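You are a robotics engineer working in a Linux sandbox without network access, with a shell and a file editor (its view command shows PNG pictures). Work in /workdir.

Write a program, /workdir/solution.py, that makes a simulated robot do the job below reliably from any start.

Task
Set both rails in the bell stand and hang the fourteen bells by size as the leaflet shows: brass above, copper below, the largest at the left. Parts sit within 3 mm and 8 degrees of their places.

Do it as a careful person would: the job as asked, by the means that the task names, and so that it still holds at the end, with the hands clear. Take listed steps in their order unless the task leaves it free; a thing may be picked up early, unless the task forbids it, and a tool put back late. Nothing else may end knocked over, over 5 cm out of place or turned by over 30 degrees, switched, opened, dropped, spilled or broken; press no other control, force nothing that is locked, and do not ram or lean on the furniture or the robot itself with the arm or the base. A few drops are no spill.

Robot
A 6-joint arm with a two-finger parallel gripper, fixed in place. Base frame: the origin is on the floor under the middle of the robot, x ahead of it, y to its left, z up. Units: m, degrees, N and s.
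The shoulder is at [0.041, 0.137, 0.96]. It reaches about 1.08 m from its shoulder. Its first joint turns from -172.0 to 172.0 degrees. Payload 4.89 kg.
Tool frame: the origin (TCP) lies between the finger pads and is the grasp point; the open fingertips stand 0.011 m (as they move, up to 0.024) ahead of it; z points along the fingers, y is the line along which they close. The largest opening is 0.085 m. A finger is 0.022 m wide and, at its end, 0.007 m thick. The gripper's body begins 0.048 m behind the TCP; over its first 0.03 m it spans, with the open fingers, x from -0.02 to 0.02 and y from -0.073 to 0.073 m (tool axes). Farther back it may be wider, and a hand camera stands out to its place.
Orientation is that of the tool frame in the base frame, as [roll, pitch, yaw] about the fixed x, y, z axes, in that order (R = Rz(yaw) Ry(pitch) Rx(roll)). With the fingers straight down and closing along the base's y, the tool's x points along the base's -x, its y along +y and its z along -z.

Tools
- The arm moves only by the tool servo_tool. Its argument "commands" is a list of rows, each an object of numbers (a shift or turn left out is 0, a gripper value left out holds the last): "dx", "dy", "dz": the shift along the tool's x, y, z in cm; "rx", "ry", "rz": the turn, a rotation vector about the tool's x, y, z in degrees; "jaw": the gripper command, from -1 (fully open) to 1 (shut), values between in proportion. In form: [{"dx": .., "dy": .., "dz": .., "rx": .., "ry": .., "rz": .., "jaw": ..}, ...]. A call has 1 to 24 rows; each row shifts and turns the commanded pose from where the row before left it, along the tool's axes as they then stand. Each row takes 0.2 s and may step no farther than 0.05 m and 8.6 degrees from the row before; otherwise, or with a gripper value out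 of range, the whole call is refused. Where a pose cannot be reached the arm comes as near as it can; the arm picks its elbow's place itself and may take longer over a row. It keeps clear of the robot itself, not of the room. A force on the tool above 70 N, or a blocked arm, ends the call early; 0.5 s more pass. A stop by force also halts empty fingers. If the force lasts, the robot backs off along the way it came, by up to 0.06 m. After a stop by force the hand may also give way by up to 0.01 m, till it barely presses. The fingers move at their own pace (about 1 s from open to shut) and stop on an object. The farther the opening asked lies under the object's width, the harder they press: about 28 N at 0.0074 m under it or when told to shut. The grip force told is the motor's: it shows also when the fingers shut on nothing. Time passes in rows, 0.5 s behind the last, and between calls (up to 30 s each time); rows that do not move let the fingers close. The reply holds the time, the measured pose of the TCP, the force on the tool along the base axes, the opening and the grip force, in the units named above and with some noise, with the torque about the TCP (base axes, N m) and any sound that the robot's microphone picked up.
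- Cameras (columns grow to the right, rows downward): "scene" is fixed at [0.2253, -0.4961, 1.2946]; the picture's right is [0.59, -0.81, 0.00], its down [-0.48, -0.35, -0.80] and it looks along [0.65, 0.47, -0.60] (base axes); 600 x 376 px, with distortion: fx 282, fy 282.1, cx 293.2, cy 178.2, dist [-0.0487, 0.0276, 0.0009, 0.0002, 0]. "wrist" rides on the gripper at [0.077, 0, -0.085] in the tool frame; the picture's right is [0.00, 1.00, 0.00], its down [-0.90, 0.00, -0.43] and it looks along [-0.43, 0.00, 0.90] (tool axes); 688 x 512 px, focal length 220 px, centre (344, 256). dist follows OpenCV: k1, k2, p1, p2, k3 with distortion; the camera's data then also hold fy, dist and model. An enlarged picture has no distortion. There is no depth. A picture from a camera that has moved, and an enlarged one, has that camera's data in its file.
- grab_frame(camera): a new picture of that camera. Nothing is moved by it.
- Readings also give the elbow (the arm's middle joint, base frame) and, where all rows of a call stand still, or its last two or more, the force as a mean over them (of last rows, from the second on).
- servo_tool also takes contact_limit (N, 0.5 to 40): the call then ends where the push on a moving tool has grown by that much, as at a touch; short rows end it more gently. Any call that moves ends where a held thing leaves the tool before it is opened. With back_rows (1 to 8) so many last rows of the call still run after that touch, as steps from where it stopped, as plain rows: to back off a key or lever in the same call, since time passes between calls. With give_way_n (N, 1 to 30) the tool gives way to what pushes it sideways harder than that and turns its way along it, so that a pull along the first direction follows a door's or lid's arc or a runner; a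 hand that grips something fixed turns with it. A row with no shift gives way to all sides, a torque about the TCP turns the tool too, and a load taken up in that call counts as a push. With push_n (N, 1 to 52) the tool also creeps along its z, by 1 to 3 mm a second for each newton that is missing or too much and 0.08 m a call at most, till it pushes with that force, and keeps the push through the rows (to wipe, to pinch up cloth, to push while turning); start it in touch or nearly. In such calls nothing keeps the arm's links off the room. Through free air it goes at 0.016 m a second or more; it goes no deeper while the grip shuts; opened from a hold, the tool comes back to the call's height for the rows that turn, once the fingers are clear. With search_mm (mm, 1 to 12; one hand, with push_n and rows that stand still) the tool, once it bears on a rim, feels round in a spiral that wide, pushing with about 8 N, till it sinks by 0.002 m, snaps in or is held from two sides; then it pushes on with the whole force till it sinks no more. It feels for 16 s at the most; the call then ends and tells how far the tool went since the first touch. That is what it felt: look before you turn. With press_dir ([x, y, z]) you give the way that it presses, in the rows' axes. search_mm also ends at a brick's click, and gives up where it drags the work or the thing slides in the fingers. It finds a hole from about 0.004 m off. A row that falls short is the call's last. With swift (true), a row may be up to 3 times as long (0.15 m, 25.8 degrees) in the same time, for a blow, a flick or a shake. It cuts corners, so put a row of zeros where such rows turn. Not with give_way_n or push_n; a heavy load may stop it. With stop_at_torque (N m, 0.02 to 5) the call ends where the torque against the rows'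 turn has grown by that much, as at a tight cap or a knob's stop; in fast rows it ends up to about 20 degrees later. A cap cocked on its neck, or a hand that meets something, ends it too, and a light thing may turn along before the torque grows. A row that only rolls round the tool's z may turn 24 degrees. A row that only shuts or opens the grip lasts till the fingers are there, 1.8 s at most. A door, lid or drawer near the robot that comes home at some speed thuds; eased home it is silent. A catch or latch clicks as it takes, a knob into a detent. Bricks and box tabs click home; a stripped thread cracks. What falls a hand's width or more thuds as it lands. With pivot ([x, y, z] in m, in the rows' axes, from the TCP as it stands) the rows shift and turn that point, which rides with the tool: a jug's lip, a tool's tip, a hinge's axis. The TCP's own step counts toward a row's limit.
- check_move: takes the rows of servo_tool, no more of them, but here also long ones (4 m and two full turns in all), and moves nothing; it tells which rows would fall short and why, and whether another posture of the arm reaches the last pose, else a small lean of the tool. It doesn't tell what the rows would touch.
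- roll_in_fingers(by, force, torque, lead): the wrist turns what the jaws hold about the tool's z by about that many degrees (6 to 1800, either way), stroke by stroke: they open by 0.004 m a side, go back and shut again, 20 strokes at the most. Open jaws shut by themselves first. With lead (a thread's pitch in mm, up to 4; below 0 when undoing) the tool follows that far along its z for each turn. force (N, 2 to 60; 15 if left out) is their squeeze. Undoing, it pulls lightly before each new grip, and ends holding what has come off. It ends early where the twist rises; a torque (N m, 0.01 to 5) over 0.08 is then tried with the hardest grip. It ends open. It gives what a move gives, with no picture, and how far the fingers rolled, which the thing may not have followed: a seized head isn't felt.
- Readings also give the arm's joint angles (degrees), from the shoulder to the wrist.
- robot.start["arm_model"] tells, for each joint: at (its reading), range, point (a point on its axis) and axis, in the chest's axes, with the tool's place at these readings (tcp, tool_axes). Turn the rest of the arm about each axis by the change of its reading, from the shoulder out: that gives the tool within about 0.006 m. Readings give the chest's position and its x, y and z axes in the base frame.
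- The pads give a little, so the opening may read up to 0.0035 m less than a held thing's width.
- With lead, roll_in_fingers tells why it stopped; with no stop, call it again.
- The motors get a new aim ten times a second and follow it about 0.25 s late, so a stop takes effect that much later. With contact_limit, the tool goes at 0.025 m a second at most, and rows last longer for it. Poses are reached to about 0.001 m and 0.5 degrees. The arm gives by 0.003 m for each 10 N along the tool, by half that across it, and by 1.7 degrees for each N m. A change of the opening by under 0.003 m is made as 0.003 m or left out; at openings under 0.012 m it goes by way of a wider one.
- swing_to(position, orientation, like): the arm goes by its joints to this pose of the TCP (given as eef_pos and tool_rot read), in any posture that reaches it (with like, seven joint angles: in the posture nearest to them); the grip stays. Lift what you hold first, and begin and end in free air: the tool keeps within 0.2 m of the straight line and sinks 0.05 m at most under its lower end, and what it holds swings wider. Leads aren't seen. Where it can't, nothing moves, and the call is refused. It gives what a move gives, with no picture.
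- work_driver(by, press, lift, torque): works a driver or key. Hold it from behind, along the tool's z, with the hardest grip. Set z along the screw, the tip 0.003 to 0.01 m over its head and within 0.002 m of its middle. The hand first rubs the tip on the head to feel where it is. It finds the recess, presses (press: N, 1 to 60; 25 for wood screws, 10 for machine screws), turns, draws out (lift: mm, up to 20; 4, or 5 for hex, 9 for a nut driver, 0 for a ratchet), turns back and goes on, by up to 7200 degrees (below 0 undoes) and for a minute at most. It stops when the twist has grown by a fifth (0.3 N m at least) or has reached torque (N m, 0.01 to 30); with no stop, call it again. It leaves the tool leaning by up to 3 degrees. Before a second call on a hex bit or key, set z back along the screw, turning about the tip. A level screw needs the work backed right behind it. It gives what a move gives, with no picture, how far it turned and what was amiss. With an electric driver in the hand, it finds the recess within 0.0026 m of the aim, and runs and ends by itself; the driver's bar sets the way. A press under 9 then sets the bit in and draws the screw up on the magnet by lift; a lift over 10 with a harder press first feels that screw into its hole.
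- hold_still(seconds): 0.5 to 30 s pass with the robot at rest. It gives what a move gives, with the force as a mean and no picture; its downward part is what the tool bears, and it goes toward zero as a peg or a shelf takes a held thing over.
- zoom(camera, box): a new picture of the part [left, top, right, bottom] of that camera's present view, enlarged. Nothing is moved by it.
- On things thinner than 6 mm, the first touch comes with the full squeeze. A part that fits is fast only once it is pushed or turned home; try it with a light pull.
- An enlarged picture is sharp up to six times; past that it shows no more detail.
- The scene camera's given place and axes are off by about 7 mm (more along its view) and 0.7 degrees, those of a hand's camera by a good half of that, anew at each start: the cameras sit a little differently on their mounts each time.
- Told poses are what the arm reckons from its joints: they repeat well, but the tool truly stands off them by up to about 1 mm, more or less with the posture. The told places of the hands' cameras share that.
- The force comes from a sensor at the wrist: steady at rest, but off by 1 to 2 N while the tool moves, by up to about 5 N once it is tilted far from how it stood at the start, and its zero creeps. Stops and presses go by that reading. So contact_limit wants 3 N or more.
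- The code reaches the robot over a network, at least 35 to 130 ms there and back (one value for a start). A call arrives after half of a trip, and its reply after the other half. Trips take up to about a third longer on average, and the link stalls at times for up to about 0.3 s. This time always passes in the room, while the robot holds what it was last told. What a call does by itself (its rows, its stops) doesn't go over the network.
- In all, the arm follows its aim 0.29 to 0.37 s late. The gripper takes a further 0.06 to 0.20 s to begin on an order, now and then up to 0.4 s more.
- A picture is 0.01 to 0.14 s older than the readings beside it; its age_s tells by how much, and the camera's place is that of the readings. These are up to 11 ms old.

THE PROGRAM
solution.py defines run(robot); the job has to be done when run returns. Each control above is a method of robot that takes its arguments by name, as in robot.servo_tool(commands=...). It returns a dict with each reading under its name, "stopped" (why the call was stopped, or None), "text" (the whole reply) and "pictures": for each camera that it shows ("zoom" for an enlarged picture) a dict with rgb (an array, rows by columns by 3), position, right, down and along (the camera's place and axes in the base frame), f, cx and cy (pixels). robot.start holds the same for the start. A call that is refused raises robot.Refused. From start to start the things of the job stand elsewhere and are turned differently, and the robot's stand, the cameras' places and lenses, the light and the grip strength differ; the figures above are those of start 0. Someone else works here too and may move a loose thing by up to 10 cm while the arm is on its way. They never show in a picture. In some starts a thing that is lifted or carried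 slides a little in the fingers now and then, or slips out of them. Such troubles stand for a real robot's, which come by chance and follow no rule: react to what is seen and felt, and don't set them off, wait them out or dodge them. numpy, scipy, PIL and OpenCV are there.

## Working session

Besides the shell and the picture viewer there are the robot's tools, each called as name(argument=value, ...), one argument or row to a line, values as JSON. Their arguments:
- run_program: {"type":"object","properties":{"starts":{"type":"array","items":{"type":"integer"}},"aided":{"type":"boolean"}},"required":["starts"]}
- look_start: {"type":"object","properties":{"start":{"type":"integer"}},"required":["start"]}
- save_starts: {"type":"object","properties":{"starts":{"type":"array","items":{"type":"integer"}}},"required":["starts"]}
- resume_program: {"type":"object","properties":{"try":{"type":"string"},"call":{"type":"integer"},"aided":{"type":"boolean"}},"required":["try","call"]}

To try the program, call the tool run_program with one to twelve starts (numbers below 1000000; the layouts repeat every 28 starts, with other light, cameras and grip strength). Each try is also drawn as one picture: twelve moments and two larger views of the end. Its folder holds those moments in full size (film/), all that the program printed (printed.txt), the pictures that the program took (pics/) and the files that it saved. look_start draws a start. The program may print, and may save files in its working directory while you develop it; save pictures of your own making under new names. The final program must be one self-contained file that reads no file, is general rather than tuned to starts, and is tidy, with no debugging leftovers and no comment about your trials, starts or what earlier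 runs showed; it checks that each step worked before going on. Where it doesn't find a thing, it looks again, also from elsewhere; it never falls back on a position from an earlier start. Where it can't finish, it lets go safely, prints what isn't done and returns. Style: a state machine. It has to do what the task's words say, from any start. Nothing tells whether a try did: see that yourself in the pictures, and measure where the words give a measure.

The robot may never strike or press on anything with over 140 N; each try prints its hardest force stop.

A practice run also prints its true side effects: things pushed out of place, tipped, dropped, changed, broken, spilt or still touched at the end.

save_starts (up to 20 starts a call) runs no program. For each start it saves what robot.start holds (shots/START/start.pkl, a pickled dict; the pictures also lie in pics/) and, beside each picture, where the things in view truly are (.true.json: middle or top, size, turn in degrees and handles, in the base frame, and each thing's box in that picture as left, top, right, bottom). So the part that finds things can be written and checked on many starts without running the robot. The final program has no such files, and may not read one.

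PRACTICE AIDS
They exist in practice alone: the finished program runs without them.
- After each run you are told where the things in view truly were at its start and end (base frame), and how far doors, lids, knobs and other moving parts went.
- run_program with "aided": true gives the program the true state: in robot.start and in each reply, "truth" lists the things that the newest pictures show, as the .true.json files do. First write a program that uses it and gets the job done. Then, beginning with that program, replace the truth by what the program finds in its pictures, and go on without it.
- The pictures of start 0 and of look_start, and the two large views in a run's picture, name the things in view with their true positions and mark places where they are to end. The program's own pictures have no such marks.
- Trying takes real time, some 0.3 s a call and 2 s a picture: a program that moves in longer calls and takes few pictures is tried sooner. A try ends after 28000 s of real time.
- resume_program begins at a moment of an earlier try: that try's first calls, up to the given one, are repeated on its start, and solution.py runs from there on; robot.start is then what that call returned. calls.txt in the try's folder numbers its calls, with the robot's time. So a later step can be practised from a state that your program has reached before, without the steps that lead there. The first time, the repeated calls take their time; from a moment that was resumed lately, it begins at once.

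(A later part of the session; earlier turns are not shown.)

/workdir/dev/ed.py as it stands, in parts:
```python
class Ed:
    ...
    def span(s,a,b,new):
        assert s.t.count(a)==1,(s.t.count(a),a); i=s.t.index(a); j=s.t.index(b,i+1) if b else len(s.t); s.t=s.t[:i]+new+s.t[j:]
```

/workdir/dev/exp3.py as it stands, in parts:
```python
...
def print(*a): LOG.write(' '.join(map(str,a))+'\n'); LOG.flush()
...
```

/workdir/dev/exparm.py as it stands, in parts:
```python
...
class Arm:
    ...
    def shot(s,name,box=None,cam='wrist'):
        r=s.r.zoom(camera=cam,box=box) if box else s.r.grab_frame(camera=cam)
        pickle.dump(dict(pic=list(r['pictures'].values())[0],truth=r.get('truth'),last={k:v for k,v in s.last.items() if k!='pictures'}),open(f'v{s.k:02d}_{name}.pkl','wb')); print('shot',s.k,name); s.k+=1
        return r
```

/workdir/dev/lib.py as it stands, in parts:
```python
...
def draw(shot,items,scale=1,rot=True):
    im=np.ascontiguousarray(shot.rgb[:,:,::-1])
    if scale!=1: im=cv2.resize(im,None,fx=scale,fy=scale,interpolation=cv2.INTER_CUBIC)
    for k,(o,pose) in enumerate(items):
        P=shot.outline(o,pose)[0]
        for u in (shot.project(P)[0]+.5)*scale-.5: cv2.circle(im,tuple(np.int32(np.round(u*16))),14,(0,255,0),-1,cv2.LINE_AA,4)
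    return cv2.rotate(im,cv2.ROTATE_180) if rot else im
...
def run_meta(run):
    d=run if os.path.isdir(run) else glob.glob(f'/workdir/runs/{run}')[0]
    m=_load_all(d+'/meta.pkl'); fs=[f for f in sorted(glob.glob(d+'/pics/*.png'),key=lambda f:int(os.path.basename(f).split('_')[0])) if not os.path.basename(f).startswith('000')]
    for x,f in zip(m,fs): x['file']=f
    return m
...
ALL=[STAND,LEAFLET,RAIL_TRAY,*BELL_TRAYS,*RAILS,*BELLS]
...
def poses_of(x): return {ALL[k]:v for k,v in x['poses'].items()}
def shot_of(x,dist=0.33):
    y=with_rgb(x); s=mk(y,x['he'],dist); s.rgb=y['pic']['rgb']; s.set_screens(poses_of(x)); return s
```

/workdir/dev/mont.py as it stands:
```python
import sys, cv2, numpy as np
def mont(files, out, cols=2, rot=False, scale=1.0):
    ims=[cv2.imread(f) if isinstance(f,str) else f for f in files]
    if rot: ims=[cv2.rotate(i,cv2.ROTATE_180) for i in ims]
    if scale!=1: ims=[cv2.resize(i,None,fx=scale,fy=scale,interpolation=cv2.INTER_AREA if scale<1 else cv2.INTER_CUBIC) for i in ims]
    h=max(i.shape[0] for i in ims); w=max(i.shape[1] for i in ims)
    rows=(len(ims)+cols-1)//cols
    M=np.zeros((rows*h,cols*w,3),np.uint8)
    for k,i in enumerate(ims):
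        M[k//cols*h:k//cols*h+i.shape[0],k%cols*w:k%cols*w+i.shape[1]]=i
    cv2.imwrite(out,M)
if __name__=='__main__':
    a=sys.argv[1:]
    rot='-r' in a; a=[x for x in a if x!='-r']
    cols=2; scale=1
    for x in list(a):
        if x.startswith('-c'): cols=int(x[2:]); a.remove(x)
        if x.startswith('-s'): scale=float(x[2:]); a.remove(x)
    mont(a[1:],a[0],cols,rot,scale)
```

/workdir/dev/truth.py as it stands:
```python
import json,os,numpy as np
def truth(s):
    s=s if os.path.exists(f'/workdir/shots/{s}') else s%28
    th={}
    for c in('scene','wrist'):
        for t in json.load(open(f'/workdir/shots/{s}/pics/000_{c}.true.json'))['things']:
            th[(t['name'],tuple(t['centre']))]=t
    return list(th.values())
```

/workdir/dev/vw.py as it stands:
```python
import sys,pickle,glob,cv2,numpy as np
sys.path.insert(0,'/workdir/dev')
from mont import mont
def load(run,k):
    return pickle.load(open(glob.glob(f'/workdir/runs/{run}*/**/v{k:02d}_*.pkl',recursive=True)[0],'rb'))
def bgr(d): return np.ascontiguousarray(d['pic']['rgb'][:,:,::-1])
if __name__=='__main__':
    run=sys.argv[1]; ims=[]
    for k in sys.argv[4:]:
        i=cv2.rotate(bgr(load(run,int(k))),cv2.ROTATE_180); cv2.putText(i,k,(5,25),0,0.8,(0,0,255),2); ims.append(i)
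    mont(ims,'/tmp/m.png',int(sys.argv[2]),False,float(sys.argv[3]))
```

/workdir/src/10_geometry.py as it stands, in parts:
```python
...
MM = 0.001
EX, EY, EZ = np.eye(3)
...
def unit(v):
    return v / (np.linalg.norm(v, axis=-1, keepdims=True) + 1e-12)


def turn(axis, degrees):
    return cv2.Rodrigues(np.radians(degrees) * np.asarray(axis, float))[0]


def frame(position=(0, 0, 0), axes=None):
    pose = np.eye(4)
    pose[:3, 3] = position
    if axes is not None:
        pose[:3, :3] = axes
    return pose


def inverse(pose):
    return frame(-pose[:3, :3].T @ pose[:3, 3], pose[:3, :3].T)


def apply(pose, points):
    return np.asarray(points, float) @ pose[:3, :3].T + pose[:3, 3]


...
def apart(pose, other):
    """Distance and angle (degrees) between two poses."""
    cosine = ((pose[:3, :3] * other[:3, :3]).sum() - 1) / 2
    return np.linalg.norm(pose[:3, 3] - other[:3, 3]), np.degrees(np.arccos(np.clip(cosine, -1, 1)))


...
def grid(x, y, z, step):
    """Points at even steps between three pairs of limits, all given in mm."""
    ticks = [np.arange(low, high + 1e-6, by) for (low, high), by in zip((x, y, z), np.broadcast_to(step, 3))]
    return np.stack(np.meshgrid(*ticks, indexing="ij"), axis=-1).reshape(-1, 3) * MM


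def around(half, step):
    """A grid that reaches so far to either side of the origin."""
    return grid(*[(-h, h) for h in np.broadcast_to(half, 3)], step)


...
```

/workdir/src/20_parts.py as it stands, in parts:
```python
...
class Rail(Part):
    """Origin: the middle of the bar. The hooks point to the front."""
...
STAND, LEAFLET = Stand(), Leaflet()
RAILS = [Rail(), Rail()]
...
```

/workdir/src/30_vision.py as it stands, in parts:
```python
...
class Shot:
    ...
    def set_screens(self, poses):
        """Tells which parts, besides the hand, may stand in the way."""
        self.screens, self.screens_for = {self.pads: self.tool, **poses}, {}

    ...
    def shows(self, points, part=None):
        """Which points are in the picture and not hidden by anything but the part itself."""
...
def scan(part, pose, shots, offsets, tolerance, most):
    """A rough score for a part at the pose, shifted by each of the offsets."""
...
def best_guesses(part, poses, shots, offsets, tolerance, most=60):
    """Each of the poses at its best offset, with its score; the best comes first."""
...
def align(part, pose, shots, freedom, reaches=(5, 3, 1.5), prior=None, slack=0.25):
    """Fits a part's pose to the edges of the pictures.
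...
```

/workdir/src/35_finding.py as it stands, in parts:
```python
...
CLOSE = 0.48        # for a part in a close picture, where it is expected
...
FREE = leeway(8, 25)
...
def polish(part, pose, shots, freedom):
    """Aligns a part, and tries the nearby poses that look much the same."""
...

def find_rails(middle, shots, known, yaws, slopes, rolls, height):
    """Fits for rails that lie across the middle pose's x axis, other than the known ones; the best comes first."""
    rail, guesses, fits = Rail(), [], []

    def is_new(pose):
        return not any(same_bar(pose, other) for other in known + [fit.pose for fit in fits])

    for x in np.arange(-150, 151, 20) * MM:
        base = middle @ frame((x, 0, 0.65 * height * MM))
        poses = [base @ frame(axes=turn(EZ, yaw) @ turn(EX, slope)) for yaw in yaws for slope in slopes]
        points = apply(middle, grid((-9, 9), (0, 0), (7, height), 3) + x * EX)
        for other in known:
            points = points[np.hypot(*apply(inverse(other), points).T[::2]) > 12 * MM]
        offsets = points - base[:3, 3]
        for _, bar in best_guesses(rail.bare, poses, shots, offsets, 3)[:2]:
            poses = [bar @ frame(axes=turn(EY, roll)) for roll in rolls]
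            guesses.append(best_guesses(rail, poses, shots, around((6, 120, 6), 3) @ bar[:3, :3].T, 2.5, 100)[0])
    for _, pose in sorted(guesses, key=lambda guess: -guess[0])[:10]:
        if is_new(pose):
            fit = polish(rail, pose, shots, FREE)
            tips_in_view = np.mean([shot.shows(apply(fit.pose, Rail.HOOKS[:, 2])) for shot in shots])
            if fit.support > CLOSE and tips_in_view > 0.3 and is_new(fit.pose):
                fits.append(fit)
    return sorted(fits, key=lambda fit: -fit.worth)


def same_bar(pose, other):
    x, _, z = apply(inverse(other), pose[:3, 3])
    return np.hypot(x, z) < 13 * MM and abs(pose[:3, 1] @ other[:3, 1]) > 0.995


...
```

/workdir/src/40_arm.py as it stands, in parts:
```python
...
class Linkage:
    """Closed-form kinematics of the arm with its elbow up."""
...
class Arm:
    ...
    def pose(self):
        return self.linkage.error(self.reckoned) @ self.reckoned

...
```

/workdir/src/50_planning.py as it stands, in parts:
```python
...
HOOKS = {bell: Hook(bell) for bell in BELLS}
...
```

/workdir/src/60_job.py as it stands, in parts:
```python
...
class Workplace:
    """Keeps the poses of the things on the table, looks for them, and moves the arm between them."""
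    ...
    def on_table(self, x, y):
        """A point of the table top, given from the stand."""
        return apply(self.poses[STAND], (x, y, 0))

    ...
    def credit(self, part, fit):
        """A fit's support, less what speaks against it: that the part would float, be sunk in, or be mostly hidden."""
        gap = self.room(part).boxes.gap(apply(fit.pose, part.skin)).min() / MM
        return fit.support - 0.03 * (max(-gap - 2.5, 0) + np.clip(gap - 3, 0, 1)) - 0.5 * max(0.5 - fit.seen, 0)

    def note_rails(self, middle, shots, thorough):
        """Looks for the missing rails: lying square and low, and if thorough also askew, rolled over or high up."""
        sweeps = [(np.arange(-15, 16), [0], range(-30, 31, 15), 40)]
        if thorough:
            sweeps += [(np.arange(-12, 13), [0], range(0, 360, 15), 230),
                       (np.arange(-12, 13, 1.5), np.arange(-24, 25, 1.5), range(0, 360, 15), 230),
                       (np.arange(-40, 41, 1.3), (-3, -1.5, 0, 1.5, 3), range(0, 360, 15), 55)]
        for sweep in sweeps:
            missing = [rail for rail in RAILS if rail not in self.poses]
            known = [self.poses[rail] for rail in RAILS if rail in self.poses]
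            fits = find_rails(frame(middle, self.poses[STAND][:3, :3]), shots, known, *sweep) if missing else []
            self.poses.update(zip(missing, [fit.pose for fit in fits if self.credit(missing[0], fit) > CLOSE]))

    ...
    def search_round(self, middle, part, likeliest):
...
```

```bash
cd /workdir; cat src/50_planning.py; cat dev/rec.py dev/drop.py dev/railsonly.py
```

```text
# ------------------------------------------------------------------ planning

AMPLE = 30 * MM     # gaps are not measured beyond this
LET_GO = 5.5 * MM   # how far the fingers open to let a part go


class Hand:
    """The room that the hand takes at some opening, with what it holds."""

    def __init__(self, opening, part=None, in_hand=None):
        boxes = hand_boxes(opening)
        groups, points = [(np.eye(4), boxes)], [box_corners(boxes)]
        if part:
            groups.append((in_hand, np.array([[part.skin.min(0), part.skin.max(0)]])))
            points.append(apply(in_hand, part.skin[::3]))
        self.boxes, self.points, self.loaded = Boxes(*groups), np.concatenate(points), part is not None
        self.low, self.high = self.points.min(0) - AMPLE, self.points.max(0) + AMPLE

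    def gap(self, points):
        """The least gap to points that are given in the tool frame."""
        for axis in range(3):
            points = points[(points[:, axis] > self.low[axis]) & (points[:, axis] < self.high[axis])]
        return self.boxes.gap(points).min(initial=AMPLE)


empty_hand = lru_cache(maxsize=500)(Hand)


class Room:
    """The free space between the table and the parts at their poses."""

    LINK_RADIUS = 58 * MM

    def __init__(self, linkage, poses):
        self.linkage, self.table = linkage, poses[STAND][2, 3]
        self.brink = poses[STAND][0, 3] - 0.21      # nothing is carried nearer to the table's edge than this
        top = box((-330, 800), (-900, 900), (-700, 0))
        self.boxes = Boxes((poses[STAND], top[None]), *[(pose, part.solids) for part, pose in poses.items()])
        self.points = np.concatenate([apply(pose, part.skin) for part, pose in poses.items()])

    def gap(self, tool, hand):
        """The least gap round hand and arm; there is none where the arm does not reach."""
        joints = self.linkage.joints(tool)
        links = along_lines(np.stack([joints[:4], joints[1:5]], 1), 30 * MM)[0]
        return min(hand.gap(apply(inverse(tool), self.points)), self.boxes.gap(apply(tool, hand.points)).min(),
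                   self.boxes.gap(links).min() - self.LINK_RADIUS, AMPLE if self.linkage.allows(tool, joints) else 0)

    def doubt(self, bell, pose):
        """How much support a bell's pose forfeits by not resting on anything."""
        return 0.04 * max(abs(self.boxes.gap(apply(pose, bell.body)).min()) / MM - 1.2, 0)

    def free(self, way, hand, margin, stride=12 * MM):
        return all(self.gap(pose, hand) > margin
                   for start, end in zip(way, way[1:]) for pose in between(start, end, stride, 5))

    def way_up(self, tool, hand, height):
        """Poses that lead from the tool's up to a height: straight, or after backing out from under something."""
        margin = min(self.gap(tool, hand) - 1.5 * MM, 6 * MM)
        for back, way in itertools.product((0, 0.03, 0.06, 0.1, 0.15), (-tool[:3, 2], -EX)):
            out = shifted(tool, back * way)
            top = shifted(out, max(height - out[2, 3], 0) * EZ)
            if self.gap(top, hand) > 10 * MM and self.free([tool, out, top], hand, margin):
                return [tool, out, top]
        return None

    def route(self, start, goal, hand):
        """A low, free way between two poses, without the first; None if there is none."""
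        if self.gap(goal, hand) <= 0:
            return None
        margin = min(12 * MM, self.gap(start, hand) - 1.5 * MM, self.gap(goal, hand) - 1.5 * MM)
        if (margin > 8 * MM or within(start, goal, 60, 20)) and self.free([start, goal], hand, margin):
            return [goal]
        lowest = max(start[2, 3], goal[2, 3])
        for height in lowest + np.array([0, 0.02, 0.04, 0.07, 0.1, 0.14, 0.19, 0.25]):
            up, down = self.way_up(start, hand, height), self.way_up(goal, hand, height)
            for detour in self.detours(up[-1], down[-1]) if up and down else ():
                if hand.loaded and any(pose[0, 3] < min(self.brink, start[0, 3], goal[0, 3]) for pose in detour):
                    continue
                if self.free([up[-1], *detour, down[-1]], hand, 10 * MM, 20 * MM):
                    way = up + detour + down[::-1]
                    return [pose for last, pose in zip(way, way[1:]) if not within(pose, last, 0.1, 0.1)]
        return None

    def detours(self, start, end):
        """Ways between two poses: straight, nearer to the robot, and with the wrist turning the long way."""
        middle = frame((start[:3, 3] + end[:3, 3]) / 2, tool_axes(bearing(start[:3, 3] + end[:3, 3]), 20))
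        yield []
        yield [middle]
        for back in (0, 0.04, 0.09, 0.15):
            x = min(start[0, 3], end[0, 3]) - back
            first, second, third = (shifted(pose, (x - pose[0, 3]) * EX) for pose in (start, middle, end))
            yield [first, third]
            yield [first, second, third]


class Seat:
    """The place of a rail, in the two posts for one metal."""

    def __init__(self, metal):
        self.metal = metal
        self.name = f"the rail for the {metal} bells"

    def pose(self, poses):
        return poses[STAND] @ STAND.seat(self.metal)

    def way_in(self, poses):
        """The poses that lead the part from free air to its place."""
        return [shifted(self.pose(poses), lift * MM * EZ) for lift in (Stand.SLOT_DEPTH + 12, 0)]

    def front(self, before):
        """The point from which the part comes to a point before its place, both given from the stand."""
        return before - 50 * MM * EX

    def occupant(self, poses):
        """The rail that sits here, if any."""
        return next((rail for rail in RAILS if rail in poses and self.holds(poses[rail], poses)), None)

    def holds(self, pose, poses):
        ends = Rail.BAR * EY
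        off = apply(pose, ends) - apply(self.pose(poses), ends)
        return np.linalg.norm(off, axis=1).max() < 3 * MM and within(pose, self.pose(poses), 2.5, 6)


class Hook:
    """The place of a bell, on a hook of its rail."""

    HUNG = np.array([0.7, 0, -5.8]) * MM        # the middle of a resting ring from the hook's bend

    def __init__(self, bell):
        self.bell, self.name, self.seat = bell, bell.name, SEATS[bell.metal]

    def pose(self, poses):
        rail = poses[self.seat.occupant(poses)]
        return frame(apply(rail, Rail.HOOKS[self.bell.rank, 1]), poses[STAND][:3, :3]) @ frame(self.HUNG)

    def way_in(self, poses):
        """The ring goes along the wire without touching it; the largest bell keeps away from the post."""
        tip = (Rail.HOOK[2] - Rail.HOOK[1] - self.HUNG) / MM - (0, 0, 0.5)
        aside = np.array([0, -2.2 if self.bell.rank == 0 else 0, 0])
        steps = [tip + aside + (-40, 0, 2), tip + aside + (-5, 0, 0), tip + aside + (0, 0, -1),
                 aside + (0, 0, 5), aside / 3 + (-0.3, 0, 0)]
        return [self.pose(poses) @ frame(step * MM) for step in steps]

    def front(self, before):
        return np.array([-0.17, before[1], self.bell.drop + 0.034])

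    def holds(self, pose, poses, mm=2.0, degrees=5.0):
        return within(facing(pose, self.pose(poses)), self.pose(poses), mm, degrees)


def facing(pose, other):
    """A bell's pose or the same turned half round, whichever is more like the other pose."""
    return pose if pose[:3, 0] @ other[:3, 0] > 0 else pose @ HALF_TURN


HALF_TURN = frame(axes=turn(EZ, 180))
SEATS = {metal: Seat(metal) for metal in METALS}
HOOKS = {bell: Hook(bell) for bell in BELLS}


class Planner:
    """Chooses how to take a part, and where to bring it."""

    DETOUR = 10     # the cost of having to set the part down and take it anew

    def __init__(self, linkage, poses, part, place):
        self.poses, self.part, self.place = poses, part, place
        self.room = Room(linkage, {other: pose for other, pose in poses.items() if other is not part})

    def way_to_place(self, in_hand, width, margin):
        """The tool poses that bring the part to its place; None if the hand doesn't get there."""
        way = [pose @ inverse(in_hand) for pose in self.place.way_in(self.poses)]
        if isinstance(self.part, Bell) and way[0][0, 0] > 0:
            way = [pose @ in_hand @ HALF_TURN @ inverse(in_hand) for pose in way]
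        hand = empty_hand(width + LET_GO)
        return way if all(self.room.gap(pose, hand) > margin for pose in way[::-1]) else None

    @cached_property
    def spots(self):
        """Points to set the part down on; roomy ones near its place come first."""
        if isinstance(self.part, Rail):
            return apply(self.poses[RAIL_TRAY], np.array([(x, 0, 18) for x in (15, 40, -10, -25)]) * MM)
        spots = np.concatenate([apply(pose, tray.spots) for tray, pose in self.poses.items()
                                if isinstance(tray, Tray)])
        raised = self.room.points[self.room.points[:, 2] > self.room.table + 11.5 * MM]
        roomy = np.array([np.hypot(*(raised - spot).T[:2]).min(initial=0.09) for spot in spots])
        far = np.maximum(np.hypot(*(spots - self.room.linkage.base).T[:2]) - 0.76, 0)
        costs = far / 2 - roomy + np.linalg.norm(spots - self.place.pose(self.poses)[:3, 3], axis=1) / 10
        spots, chosen = spots[[i for i in np.argsort(costs) if roomy[i] > 0.8 * self.part.size + 5 * MM]], []
        while len(spots) and len(chosen) < 4:
            chosen.append(spots[0])
            spots = spots[np.linalg.norm(spots - spots[0], axis=1) > 0.09]
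        return chosen

    def rests(self, in_hand, lay):
        """Attitudes to set the part down in, with their costs.

        A bell that is not tilted much rights itself; one that has to lie is laid with its ring toward the robot.
        """
        if isinstance(self.part, Rail):
            return [(cost, self.poses[STAND][:3, :3] @ turn(EY, roll))
                    for cost, roll in ((0, 0), (2, 15), (2, -15), (3, 30), (3, -30), (5, -50), (10, 90), (11, 105), (12, 118))]
        yaws = range(-150, 181, 30)
        return ([(abs(tilt) / 8, turn(EZ, yaw) @ turn(in_hand[1, :3], tilt))
                 for tilt in (0, 12, -12, 24, -24) for yaw in yaws] +
                [(7 + abs(yaw) / 30, turn(EZ, 180 + yaw - bearing(lay[:, 2])) @ lay) for yaw in yaws])

    def rest(self, in_hand, opening, lay):
        """The cost and the tool pose of the best way to set the part down; lay is an attitude it may lie in."""
        options, hand = [], Hand(opening, self.part, in_hand)
        for cost, axes in self.rests(in_hand, lay):
            tool = frame(-axes @ self.part.middle, axes) @ inverse(in_hand)
            if tool[2, 2] < -0.42:
                lowest = apply(tool, hand.points)[:, 2].min()
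                options.append((cost + (1 - tool[1, 1]) / 4, shifted(tool, (0.5 * MM - lowest) * EZ)))
        for (cost, tool), spot in itertools.product(sorted(options, key=lambda option: option[0]), self.spots):
            tool = shifted(tool, spot)
            if self.room.gap(tool, empty_hand(opening)) > 0 and self.room.gap(shifted(tool, 0.02 * EZ), hand) > 6 * MM:
                return cost, tool
        return np.inf, None

    def grasps(self, failed):
        """The grasps that can be made, the best first. Tool poses like the failed ones count as worse."""
        pose = self.poses[self.part]

        def to_take(grasp):
            tool = pose @ grasp.pose
            gap = self.room.gap(tool, empty_hand(grasp.opening)) if tool[2, 2] < -0.2 else 0
            if gap < 0.5 * MM or not self.fits_round(grasp):
                return np.inf
            tight, slanted = max(4 - gap / MM, 0) / 2, 2 * (1 + tool[2, 2])
            return tight + slanted + 8 * sum(within(tool, other, 8, 25) for other in failed)

        def to_bring(grasp):
            in_hand = inverse(grasp.pose)
            if grasp.final and self.way_to_place(in_hand, grasp.width, 1.5 * MM):
                return 0
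            return self.DETOUR * grasp.final + self.rest(in_hand, grasp.width + LET_GO, pose[:3, :3])[0]

        grasps, stages = self.part.grasps, (to_take, to_bring)
        queue = sorted((grasp.cost + self.DETOUR * (not grasp.final), index, 0) for index, grasp in enumerate(grasps))
        while queue and queue[0][0] < np.inf:
            cost, index, stage = heapq.heappop(queue)
            if stage == len(stages):
                yield grasps[index]
            else:
                heapq.heappush(queue, (cost + stages[stage](grasps[index]), index, stage + 1))

    def fits_round(self, grasp):
        """Whether the hand, open and shut, meets the part only where it is meant to."""
        skin = apply(inverse(grasp.pose), self.part.skin)
        return (empty_hand(grasp.opening).gap(skin) > 1.5 * MM
                and empty_hand(grasp.width + 2.5 * MM).gap(skin) > 1 * MM)


# ---- development recorder
import pickle as _pk, time as _t, traceback as _tb, sys as _sys
np.set_printoptions(suppress=True,linewidth=200,precision=4,legacy='1.25')
_LOG=open('log.txt','w'); _MF=open('meta.pkl','wb'); _T0=_t.time()
def log(*a): _LOG.write(' '.join(map(str,a))+'\n'); _LOG.flush()
def _d(a,b):
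    d=difference(a,b); return '[%.1f %.1f %.1f | %.1f %.1f %.1f]'%(*(d[:3]*1000),*np.degrees(d[3:]))
def _p(P): return '(%.4f %.4f %.4f | %.0f %.0f %.0f)'%(*P[:3,3],*Rotation.from_matrix(P[:3,:3]).as_euler('xyz',degrees=True))
_ALL=[STAND,LEAFLET,RAIL_TRAY,*BELL_TRAYS,*RAILS,*BELLS]
class _Rec:
    def __init__(s,r): s.r=r; s.start=r.start; s.Refused=r.Refused; s.last=r.start; s.tag=''; s.n=0; s.truth=r.start.get('truth'); s.job=None
    def __getattr__(s,name):
        def f(**kw):
            out=getattr(s.r,name)(**kw); s.n+=1
            if out.get('truth'): s.truth=out['truth']
            if 'eef_pos' in out:
                s.last=out
                if out['stopped'] or out.get('heard'): log('   [call',s.n,'t',out['time'],str(out['stopped'])[:48],out.get('heard',''),out['eef_pos'],out['force'],out['gripper_width'],']')
            for p in out['pictures'].values():
                j=s.job; _pk.dump(dict(pic={k:v for k,v in p.items() if k!='rgb'},tag=s.tag,call=s.n,truth=out.get('truth'),he=difference(j.arm.mount_error,np.eye(4)),err=j.arm.linkage.error(j.arm.reckoned),poses={_ALL.index(k):v for k,v in j.poses.items()},in_hand=j.in_hand,part=j.part and _ALL.index(j.part),last={k:s.last[k] for k in('eef_pos','tool_rot','gripper_width','grip_force','time','joint angles','elbow')}),_MF); _MF.flush()
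            return out
        return f
def _true(part,pose):
    if not _R.truth: return ''
    if isinstance(part,Bell): c=apply(pose,[0,0,(0.0106-part.drop)/2]); T=[t for t in _R.truth if t['name'].startswith(part.metal) and abs(t['size'][0]-part.size-0.0005)<0.002]
    elif isinstance(part,Rail): c=apply(pose,[-0.0175,0,0]); T=[t for t in _R.truth if t['name']=='hook rail']
    else: return ''
    if not T: return ''
    t=min(T,key=lambda t:np.linalg.norm(t['centre']-c))
    return 'ERR %s yaw %.0f tilt %.0f/%d'%(((c-t['centre'])*1000).round(1),wrapped(bearing(pose[:3,1])-t['yaw'],180),angle_between(pose[:3,2],EZ),t['tilt'])
_seen=set()
def _once(k): return k not in _seen and not _seen.add(k)
def _wrap(cls,name,after):
    old=getattr(cls,name)
    def new(self,*a,**k):
        r=old(self,*a,**k); after(self,r,*a,**k); return r
    setattr(cls,name,new)
for _s in State:
    if _s is not State.DONE:
        def _mk(old,s):
            def new(self):
                _R.tag=s.name
                if s is not State.CHOOSE: log(s.name,self.part and self.part.name,'call',_R.n,'t',_R.last['time'],'real',round(_t.time()-_T0),'cpu',round(_t.process_time()))
                return old(self)
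            return new
        setattr(Job,_s.name.lower(),_mk(getattr(Job,_s.name.lower()),_s))
_align,_polish,_best_fit=align,polish,best_fit
def align(part,pose,*a,**k):
    f=_align(part,pose,*a,**k); who=_sys._getframe(1).f_code.co_name
    if who in('confirm','in_hand','measure_rail','find_stand','refresh','track_stand'): log('   ',who,_R.n,part.name,'sup %.2f'%f.support,_d(f.pose,pose),_true(part,f.pose))
    return f
def polish(part,pose,*a,**k):
    f=_polish(part,pose,*a,**k); who=_sys._getframe(1).f_code.co_name
    if who!='find_rails' or f.support>0.38: log('    polish',who,_R.n,part.name,'sup %.2f'%f.support,_p(f.pose),_true(part,f.pose))
    return f
_wrap(Workplace,'survey',lambda s,r:[log('    found',p.name,_p(P),_true(p,P)) for p,P in s.poses.items()])
_wrap(Workplace,'find_stand',lambda s,r:log('    calib',_d(s.arm.mount_error,np.eye(4)),np.degrees(s.arm.linkage.offsets).round(2)))
_wrap(Workplace,'search',lambda s,r,p:log('    searched',p.name,r and _p(s.poses[p])))
_wrap(Workplace,'measure_bell',lambda s,r,b,sh:log('    checked',b.name,r is not None and (HOOKS[b].holds(r,s.poses),_d(facing(r,HOOKS[b].pose(s.poses)),HOOKS[b].pose(s.poses)))))
_wrap(Workplace,'measure_rail',lambda s,r,b,sh:log('    checked',b.name,r is not None and (_R.job.place.holds(r,s.poses),_d(r,_R.job.place.pose(s.poses)))))
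_wrap(Workplace,'track_stand',lambda s,r,*a:r or log('    FOLLOWED',_p(s.poses[STAND])))
_fot=find_on_table
def find_on_table(part,*a):
    f=_fot(part,*a); log('    on_table',part.name,'%.2f'%f.support,_p(f.pose)); return f
_wrap(Job,'pick',lambda s,r:s.grasp and log('    grasp cost %.1f final %s w %.1f/%.1f'%(s.grasp.cost,s.grasp.final,s.width*1000,s.grasp.width*1000),_p(s.grasp.pose@frame(fingertip(s.grasp.width)*EZ,FINGERS_DOWN)),r.name))
_wrap(Room,'route',lambda s,r,a,b,h:r is None and _once(_R.n) and log('    no route',_p(a),_p(b),s.gap(a,h),s.gap(b,h)))
_wrap(Job,'recover',lambda s,r,st:log('    STUCK',st.name,_sys.exc_info()[1]))
def run(robot):
    global _R
    _R=_Rec(robot); _R.job=Job(_R)
    try: _R.job.run()
    except Exception: log(_tb.format_exc()); print('EXC',_tb.format_exc()[-600:])
    log('END',[p.name for p in _R.job.places if p not in _R.job.filled],'calls',_R.n,'real',round(_t.time()-_T0),'cpu',round(_t.process_time()))

# ---- development: drops parts on purpose
import random as _rnd
_P_RAIL,_P_BELL,_MOST=0.35,0.6,1
_count=Counter(); _plan={}
_carry=Job.carry
def _new_carry(self):
    _plan.clear()
    if _count[self.part]<_MOST and self.grasp.final:
        _count[self.part]+=1
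        if _rnd.random()<(_P_RAIL if isinstance(self.part,Rail) else _P_BELL): _plan['armed']=True
    return _carry(self)
Job.carry=_new_carry
def _servo(s,**kw):
    j=s.job; rows=kw['commands']; f=_Rec.__getattr__(s,'servo_tool')
    if s.tag=='CARRY' and _plan.pop('armed',0) and len(rows)>3: _plan['at']=_rnd.randrange(1,len(rows)+(6 if len(rows)==24 else 0))
    at=_plan.get('at')
    if at is not None and s.tag=='CARRY':
        if at<len(rows) or len(rows)<24:
            at=min(at,len(rows)-1); _plan.clear(); rows=[dict(r) for r in rows[:at+3]]; rows[at]['jaw']=Arm.jaw(j.arm.opening+0.008)
            out=f(commands=rows); out['stopped']='dropped'; log('    DROP',j.part.name,(apply(inverse(j.poses[STAND]),out['eef_pos'])*1000).round()); return out
        _plan['at']-=24
    return f(**kw)
_Rec.servo_tool=_servo

_P_RAIL,_MOST=0.9,2
_init=Job.__init__
def _new_init(self,robot):
    _init(self,robot); self.places=list(SEATS.values())
Job.__init__=_new_init
Job.TRIES=24
```

```bash
cd /workdir; export OMP_NUM_THREADS=1; cat dev/show.py; cat dev/t39.py; python dev/show.py 016_start10 130 132 134 ; python - <<'E'
exec(open('/workdir/dev/lib.py').read())
for x in run_meta('016_start10'):
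    if 125<x['call']<140: print(x['call'],x['tag'],x['file'])
E
```

```text
# usage: show.py run call [call...]  -> /tmp/v.png  (draws the held part / believed poses)
import sys
exec(open('/workdir/dev/lib.py').read())
m=run_meta(sys.argv[1]); calls=[int(a) for a in sys.argv[2:] if a.isdigit()]; ims=[]
for x in m:
    if x['call'] in calls:
        s=shot_of(x); it=[]
        if 'd' in sys.argv:
            it=list(poses_of(x).items())
        im=draw(s,it); cv2.putText(im,f"{x['call']} {x['tag']} w{x['last']['gripper_width']*1000:.1f}",(5,20),0,0.7,(0,255,255),2); ims.append(im)
mont(ims,'/tmp/v.png',min(3,len(ims)) if len(ims)!=4 else 2,False,1 if len(ims)<=2 else 0.75)
exec(open('/workdir/dev/lib.py').read())
class A: pass
for a in sys.argv[1:]:
    d,c,k=a.split(':'); c=int(c); st=int(d.split('start')[1])%28; m=[x for x in run_meta(d) if x['call']>c and x['tag']=='SEARCH'][:3]; shots=[shot_of(x,0.38) for x in m]
    o=A(); o.linkage=Linkage(pickle.load(open(f'/workdir/shots/{st}/start.pkl','rb'))); w=Workplace(o); w.poses=poses_of(m[0])
    t=[t for t in m[-1]['truth'] if t['name']=='hook rail'][int(k)]; rail=Rail()
    old=align(RAIL_TRAY,w.poses[RAIL_TRAY],shots,leeway(1,0.3),(3,1.5)); new=find_on_table(RAIL_TRAY,old.pose[:3,3],(60,60),shots)
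    print(a,'tray %.2f -> %.2f'%(old.support,new.support),(difference(new.pose,old.pose)*[1000,1000,1000,57,57,57]).round(1))
    for r in RAILS:
        if r in w.poses and np.linalg.norm(apply(w.poses[r],[-.0175,0,0])-t['centre'])<0.03: del w.poses[r]
    for s in shots: s.set_screens(w.poses)
    for sg in(1,-1):
        R=turn(EZ,t['yaw']+90)@turn(EY,sg*t['tilt']); P=frame(t['centre']+R@[.0175,0,0],R); f=align(rail,P,shots,FREE)
        if f.support>0.45:
            g=polish(rail,P,shots,FREE); sc=scan(rail.bare,f.pose,shots,around(3,3),3,60).max(); sc0=scan(rail.bare,frame(f.pose[:3,3],turn(EZ,t['yaw']+90)),shots,around(3,3),3,60).max()
            print('   sup %.2f n %d seen %.2f credit %.2f gap %.1f'%(f.support,f.count,f.seen,w.credit(rail,f),w.room().boxes.gap(apply(f.pose,rail.skin)).min()*1000),'polished %.2f n %d'%(g.support,g.count),np.round(apart(g.pose,f.pose),3),'scan %.2f %.2f'%(sc,sc0))
129 SEARCH /workdir/runs/016_start10/pics/152_zoom.png
131 SEARCH /workdir/runs/016_start10/pics/155_zoom.png
133 SEARCH /workdir/runs/016_start10/pics/157_zoom.png
135 SEARCH /workdir/runs/016_start10/pics/160_zoom.png
137 SEARCH /workdir/runs/016_start10/pics/162_zoom.png
139 SEARCH /workdir/runs/016_start10/pics/164_zoom.pngTraceback (most recent call last):
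  File "/workdir/dev/show.py", line 11, in <module>
    mont(ims,'/tmp/v.png',min(3,len(ims)) if len(ims)!=4 else 2,False,1 if len(ims)<=2 else 0.75)
    ~~~~^^^^^^^^^^^^^^^^^^^^^^^^^^^^^^^^^^^^^^^^^^^^^^^^^^^^^^^^^^^^^^^^^^^^^^^^^^^^^^^^^^^^^^^^^
  File "/workdir/dev/mont.py", line 6, in mont
    h=max(i.shape[0] for i in ims); w=max(i.shape[1] for i in ims)
ValueError: max() iterable argument is empty
```

```bash
cd /workdir; export OMP_NUM_THREADS=1; python dev/show.py 016_start10 129 131 133; python dev/t39.py 016_start10:127:0 016_start10:148:0 016_start10:207:0 016_start2:111:0
```

```text
016_start10:127:0 tray 0.56 -> 0.56 [ 0.  -0.1 -0.2  0.  -0.   0. ]
   sup 0.60 n 909 seen 1.00 credit 0.60 gap -1.7 polished 0.62 n 910 [0.001 2.158] scan 0.70 0.63
016_start10:148:0 tray 0.53 -> 0.51 [ 5.   0.1 -0.3  0.   0.1  0.1]
   sup 0.65 n 490 seen 0.54 credit 0.65 gap -1.0 polished 0.65 n 490 [0.   0.01] scan 0.67 0.61
016_start10:207:0 tray 0.54 -> 0.53 [ 0.2 -0.1 -0.3  0.1 -0.1  0. ]
   sup 0.51 n 914 seen 1.00 credit 0.51 gap -0.9 polished 0.51 n 914 [0.    0.029] scan 0.81 0.65
016_start2:111:0 tray 0.59 -> 0.59 [ 0.   0.  -0.1  0.   0.1  0. ]
   sup 0.56 n 907 seen 1.00 credit 0.56 gap 0.1 polished 0.56 n 907 [0.    0.821] scan 0.70 0.65
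```

View /tmp/v.png

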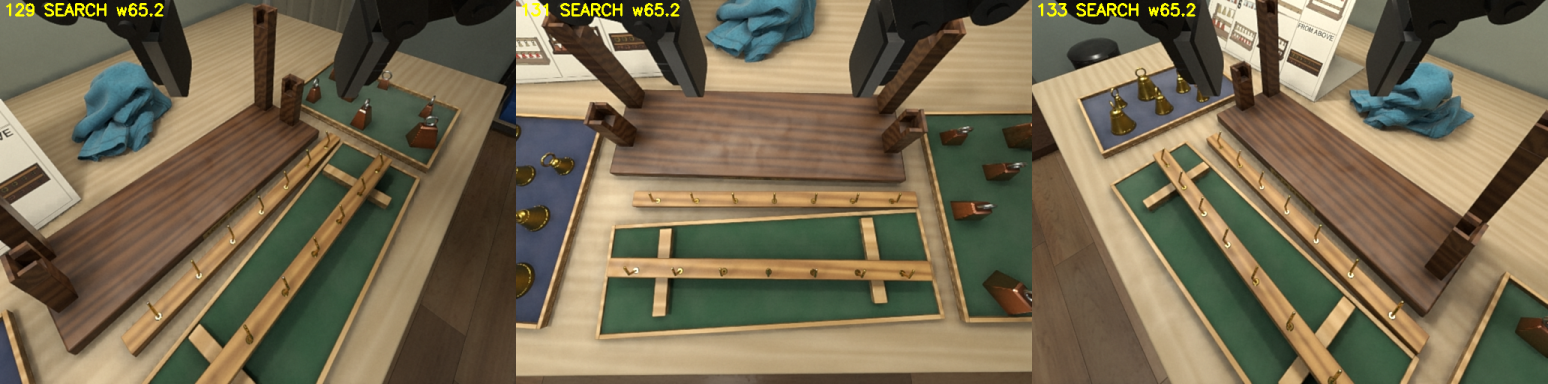

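```bash
cd /workdir; export OMP_NUM_THREADS=1; cat > dev/t41.py <<'E'
exec(open('/workdir/dev/lib.py').read())
class A: pass
for a in sys.argv[1:]:
    d,c,k=a.split(':'); c=int(c); st=int(d.split('start')[1])%28; m=[x for x in run_meta(d) if x['call']>c and x['tag']=='SEARCH'][:3]; shots=[shot_of(x,0.38) for x in m]
    o=A(); o.linkage=Linkage(pickle.load(open(f'/workdir/shots/{st}/start.pkl','rb'))); w=Workplace(o); w.poses=poses_of(m[0])
    t=[t for t in m[-1]['truth'] if t['name']=='hook rail'][int(k)]; rail=Rail()
    for r in RAILS:
        if r in w.poses and np.linalg.norm(apply(w.poses[r],[-.0175,0,0])-t['centre'])<0.03: del w.poses[r]
    for s in shots: s.set_screens(w.poses)
    f=max((align(rail,frame(t['centre']+R@[.0175,0,0],R),shots,FREE) for R in [turn(EZ,t['yaw']+90)@turn(EY,sg*t['tilt']) for sg in (1,-1)]),key=lambda f:f.support)
    middle=frame(w.on_table(-0.1,0),w.poses[STAND][:3,:3]); x0=apply(inverse(middle),f.pose[:3,3])[0]; x=round((x0+0.15)/0.02)*0.02-0.15
    print(a,'true',apply(inverse(middle),f.pose[:3,3])*1000,'full scan %.2f'%scan(rail,f.pose,shots,around(3,3),2.5,100).max())
    for height in (55,230):
      for br in ([0],[0,45,90,135]):
        base = middle @ frame((x, 0, 0.65 * height * MM))
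        poses = [base @ frame(axes=turn(EZ, yaw)@turn(EY,r)) for yaw in range(-12,13) for r in br]
        points = apply(middle, grid((-9, 9), (0, 0), (7, height), 3) + x * EX)
        out=[]
        for sc,bar in best_guesses(rail.bare, poses, shots, points-base[:3,3], 3)[:3]:
            g=best_guesses(rail,[bar @ frame(axes=turn(EY, roll)) for roll in range(0,360,15)], shots, around((6, 120, 6), 3) @ bar[:3, :3].T, 2.5, 100)[0]
            out.append('%.2f %s -> %.2f %.0fmm %.0fdeg'%(sc,((bar-f.pose)[[0,2],3]*1000).round(),g[0],apart(g[1],f.pose)[0]*1000,apart(g[1],f.pose)[1]))
        print('  ',height,len(br),out)
E
python dev/t41.py 016_start10:127:0 016_start10:148:0 016_start10:207:0 016_start2:111:0
```

```text
016_start10:127:0 true [ -0.4338 -27.3955   7.2227] full scan 0.70
   55 1 ['0.64 [-17.  -0.] -> 0.64 19mm 177deg', '0.64 [-17.  -0.] -> 0.63 16mm 168deg', '0.64 [-17.  -0.] -> 0.59 15mm 168deg']
   55 4 ['0.70 [-17.  -0.] -> 0.64 19mm 177deg', '0.68 [-17.  -0.] -> 0.63 16mm 168deg', '0.68 [-17.  -0.] -> 0.65 18mm 168deg']
   230 1 ['0.63 [-17.  -0.] -> 0.64 19mm 177deg', '0.63 [-17.  -0.] -> 0.65 18mm 168deg', '0.63 [-17.  -0.] -> 0.59 15mm 168deg']
   230 4 ['0.68 [-17.  -0.] -> 0.64 19mm 177deg', '0.68 [ 1. -0.] -> 0.68 3mm 3deg', '0.66 [ 1. -0.] -> 0.67 3mm 3deg']
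016_start10:148:0 true [  0.6081 -28.8156  10.8705] full scan 0.69
   55 1 ['0.62 [20. 17.] -> 0.52 36mm 140deg', '0.61 [ 5. 23.] -> 0.50 22mm 170deg', '0.60 [ 5. 17.] -> 0.53 11mm 5deg']
   55 4 ['0.62 [20. 17.] -> 0.52 36mm 140deg', '0.61 [ 2. 23.] -> 0.50 17mm 5deg', '0.61 [ 5. 23.] -> 0.50 22mm 170deg']
   230 1 ['0.58 [ 5. 89.] -> 0.43 87mm 170deg', '0.56 [ 5. 92.] -> 0.41 88mm 155deg', '0.55 [20. 65.] -> 0.48 79mm 140deg']
   230 4 ['0.60 [ 2. 65.] -> 0.48 70mm 170deg', '0.58 [ 2. 65.] -> 0.47 70mm 170deg', '0.58 [ 5. 89.] -> 0.43 87mm 170deg']
016_start10:207:0 true [-131.236   -25.7845   25.1461] full scan 0.69
   55 1 ['0.68 [-7. 18.] -> 0.64 15mm 168deg', '0.68 [-7. 18.] -> 0.64 15mm 168deg', '0.65 [-4. 12.] -> 0.62 7mm 168deg']
   55 4 ['0.78 [-1. -0.] -> 0.73 4mm 168deg', '0.76 [-1. -0.] -> 0.71 4mm 168deg', '0.74 [-1.  3.] -> 0.63 4mm 168deg']
   230 1 ['0.69 [11. 54.] -> 0.56 60mm 168deg', '0.67 [-7. 21.] -> 0.62 17mm 168deg', '0.67 [11. 57.] -> 0.53 82mm 168deg']
   230 4 ['0.77 [-1. -0.] -> 0.73 4mm 168deg', '0.76 [-1. -0.] -> 0.71 4mm 168deg', '0.72 [-1.  3.] -> 0.63 4mm 168deg']
016_start2:111:0 true [11.5585 -1.8454 11.8674] full scan 0.67
   55 1 ['0.65 [ 1. 19.] -> 0.61 40mm 126deg', '0.63 [ 1. 19.] -> 0.59 40mm 126deg', '0.63 [5. 4.] -> 0.60 3mm 9deg']
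   55 4 ['0.72 [8. 7.] -> 0.62 8mm 141deg', '0.70 [8. 7.] -> 0.59 36mm 126deg', '0.69 [8. 1.] -> 0.64 5mm 9deg']
   230 1 ['0.65 [ 1. 19.] -> 0.61 40mm 126deg', '0.63 [ 1. 19.] -> 0.59 40mm 126deg', '0.62 [ 2. -2.] -> 0.63 5mm 9deg']
   230 4 ['0.71 [8. 7.] -> 0.62 8mm 141deg', '0.70 [8. 7.] -> 0.59 36mm 126deg', '0.68 [8. 1.] -> 0.64 5mm 9deg']
```

```bash
cd /workdir; export OMP_NUM_THREADS=1; cp -r src dev/src_018pre; PYTHONPATH=dev python - <<'E'
from ed import Ed
with Ed('src/35_finding.py') as e:
    e.span('def find_rails(','def same_bar(','''def find_bars(bar, middle, shots, attitudes, height):
    """Poses at which a bar might cross the upright plane through the middle pose's x axis, the likeliest first."""
    scores, poses = [], []
    for x in np.arange(-150, 151, 30) * MM:
        base = middle @ frame((x, 0, 0.65 * height * MM))
        points = apply(middle, grid((-15, 12), (0, 0), (7, height), 3) + x * EX)
        table = np.array([scan(bar, base @ frame(axes=axes), shots, points - base[:3, 3], 3, 60) for axes in attitudes])
        scores += list(table.max(0))
        poses += [frame(point, base[:3, :3] @ attitudes[best]) for point, best in zip(points, table.argmax(0))]
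    poses = np.array(poses)[np.argsort(scores)[::-1]]
    while len(poses):
        yield poses[0]
        poses = poses[np.linalg.norm((poses - poses[0])[:, :3, 3], axis=1) > 10 * MM]


def find_rails(middle, shots, known, yaws, slopes, rolls, height):
    """Fits for rails that lie across the middle pose's x axis, other than the known ones; the best comes first."""
    rail, guesses, fits = Rail(), [], []

    def is_new(pose):
        return not any(same_bar(pose, other) for other in known + [fit.pose for fit in fits])

    attitudes = [turn(EZ, yaw) @ turn(EX, slope) @ turn(EY, roll) for yaw in yaws for slope in slopes for roll in rolls]
    for bar in itertools.islice(filter(is_new, find_bars(rail.bare, middle, shots, attitudes, height)), 36):
        poses = [bar @ frame(axes=turn(EY, roll)) for roll in range(0, 360, 15)]
        guesses.append(best_guesses(rail, poses, shots, around((6, 120, 6), 3) @ bar[:3, :3].T, 2.5, 100)[0])
    tried = [polish(rail, pose, shots, FREE) for _, pose in sorted(guesses, key=lambda guess: -guess[0])[:12]]
    for fit in sorted(tried, key=lambda fit: -fit.worth):
        tips_in_view = np.mean([shot.shows(apply(fit.pose, Rail.HOOKS[:, 2])) for shot in shots])
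        if fit.support > CLOSE and tips_in_view > 0.3 and is_new(fit.pose):
            fits.append(fit)
    return fits


''')
with Ed('src/60_job.py') as e:
    e.span('        sweeps = [(np.arange(-15, 16)','        for sweep in sweeps','''        sweeps = [(range(-15, 16), [0], [0], 40)]
        if thorough:
            sweeps = [(range(-15, 16), [0], range(0, 180, 30), 55),
                      (range(-12, 13), [0], range(0, 180, 45), 230),
                      (np.arange(-12, 13, 1.5), np.arange(-24, 25, 1.5), (0, 90), 230),
                      (np.arange(-40, 41, 1.3), (-3, -1.5, 0, 1.5, 3), (0, 90), 55)]
''')
E
cat dev/ed.py; timeout 570 python dev/t38.py 016_start10:127 016_start10:148 016_start10:207 016_start2:111
```

```text
class Ed:
    def __init__(s,f): s.f='/workdir/'+f; s.t=open(s.f).read()
    def __enter__(s): return s
    def __exit__(s,e,*a):
        if e is None: open(s.f,'w').write(s.t)
    def sub(s,a,b):
        assert s.t.count(a)==1,(s.t.count(a),a); s.t=s.t.replace(a,b)
    def span(s,a,b,new):
        assert s.t.count(a)==1,(s.t.count(a),a); i=s.t.index(a); j=s.t.index(b,i+1) if b else len(s.t); s.t=s.t[:i]+new+s.t[j:]
4
016_start10:127 err [2. 2.] tray 0mm 0deg 16s 
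016_start10:148 err [ 2. 38.] tray 0mm 0deg 28s [([0.752, -0.027, 0.768], 118), ([0.653, -0.017, 0.784], 90)]
016_start10:207 err [2. 3.] tray 0mm 0deg 15s 
016_start2:111 err [4. 4.] tray 0mm 0deg 14s [([0.71, -0.095, 0.768], 118), ([0.824, -0.102, 0.936], 0)]
done; tray moved 0
```

```bash
cd /workdir; export OMP_NUM_THREADS=1; cat > dev/t42.py <<'E'
exec(open('/workdir/dev/lib.py').read())
class A: pass
d,c=sys.argv[1].split(':'); c=int(c); st=int(d.split('start')[1])%28; m=[x for x in run_meta(d) if x['call']>c and x['tag']=='SEARCH'][:3]; shots=[shot_of(x,0.38) for x in m]
a=A(); a.linkage=Linkage(pickle.load(open(f'/workdir/shots/{st}/start.pkl','rb'))); w=Workplace(a); w.poses=poses_of(m[0]); part=ALL[m[0]['part']]
s=shots[1]; mid=s.eye+0.38*unit(s.camera[:3,:3]@np.r_[(s.size/2-s.centre)/s.f,1]); mid[2]=0.74
old=polish
def polish(*a):
    f=old(*a); print('%.2f n %d worth %.0f credit %.2f'%(f.support,f.count,f.worth,w.credit(part,f)),f.pose[:3,3],Rotation.from_matrix(f.pose[:3,:3]).as_euler('ZXY',degrees=True).round()); return f
w.look=lambda *a,**k:shots; w.search_round(mid,part,mid)
mont([draw(s,[(r,w.poses[r]) for r in RAILS if r in w.poses],1.3) for s in shots[:2]],'/tmp/v.png',2,False,1)
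E
python dev/t42.py 016_start10:148
```

```text
0.71 n 381 worth 176 credit 0.33 [ 0.6509 -0.0186  0.7665] [ -1.  -0. -76.]
0.69 n 376 worth 167 credit 0.12 [ 0.6492 -0.015   0.7604] [ -1.  -0. -76.]
0.71 n 381 worth 176 credit 0.33 [ 0.6509 -0.0187  0.7667] [ -1.  -0. -76.]
0.69 n 381 worth 169 credit 0.09 [ 0.6481 -0.0138  0.7585] [ -1.  -1. -72.]
0.65 n 490 worth 194 credit 0.65 [ 0.7439 -0.0283  0.7515] [ -1.  -0. 115.]
0.65 n 490 worth 194 credit 0.65 [ 0.7439 -0.0283  0.7515] [ -1.  -0. 115.]
0.67 n 384 worth 160 credit 0.63 [ 0.6566 -0.0256  0.7806] [ -1.  -0. -89.]
0.66 n 384 worth 159 credit 0.60 [ 0.6567 -0.0273  0.7812] [ -1.   0. -89.]
0.53 n 351 worth 98 credit -0.12 [ 0.6041 -0.0177  0.7573] [  3.  -1. -67.]
0.69 n 381 worth 166 credit 0.09 [ 0.6484 -0.0241  0.7603] [ -1.   0. -72.]
0.59 n 304 worth 103 credit -0.70 [ 0.7301 -0.0271  0.7543] [  2.   6. -84.]
0.66 n 384 worth 158 credit 0.59 [ 0.6567 -0.0275  0.7811] [ -1.   0. -89.]
0.71 n 381 worth 176 credit 0.33 [ 0.6509 -0.0186  0.7666] [ -1.  -0. -76.]
0.69 n 376 worth 167 credit 0.12 [ 0.6492 -0.015   0.7604] [ -1.  -0. -76.]
0.71 n 381 worth 176 credit 0.33 [ 0.6509 -0.0187  0.7667] [ -1.  -0. -76.]
0.67 n 384 worth 160 credit 0.63 [ 0.6566 -0.0256  0.7806] [ -1.  -0. -89.]
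0.69 n 380 worth 166 credit -0.02 [ 0.6477 -0.0265  0.7582] [ -1.   1. -72.]
0.66 n 384 worth 159 credit 0.60 [ 0.6567 -0.0273  0.7812] [ -1.   0. -89.]
0.59 n 387 worth 132 credit 0.56 [0.6655 0.0103 0.8089] [ -1.  -1. -78.]
0.55 n 304 worth 91 credit -0.84 [ 0.7297 -0.0151  0.7554] [  2.   7. -84.]
0.57 n 321 worth 103 credit 0.54 [ 0.7289 -0.0281  0.7884] [  3.  -0. -83.]
0.58 n 314 worth 103 credit 0.24 [ 0.7264 -0.0182  0.7694] [  2.  -0. -83.]
0.59 n 388 worth 132 credit 0.56 [0.6678 0.0153 0.8174] [ -1.  -1. -77.]
0.57 n 321 worth 102 credit 0.57 [ 0.7291 -0.0308  0.7886] [  3.  -1. -84.]
```

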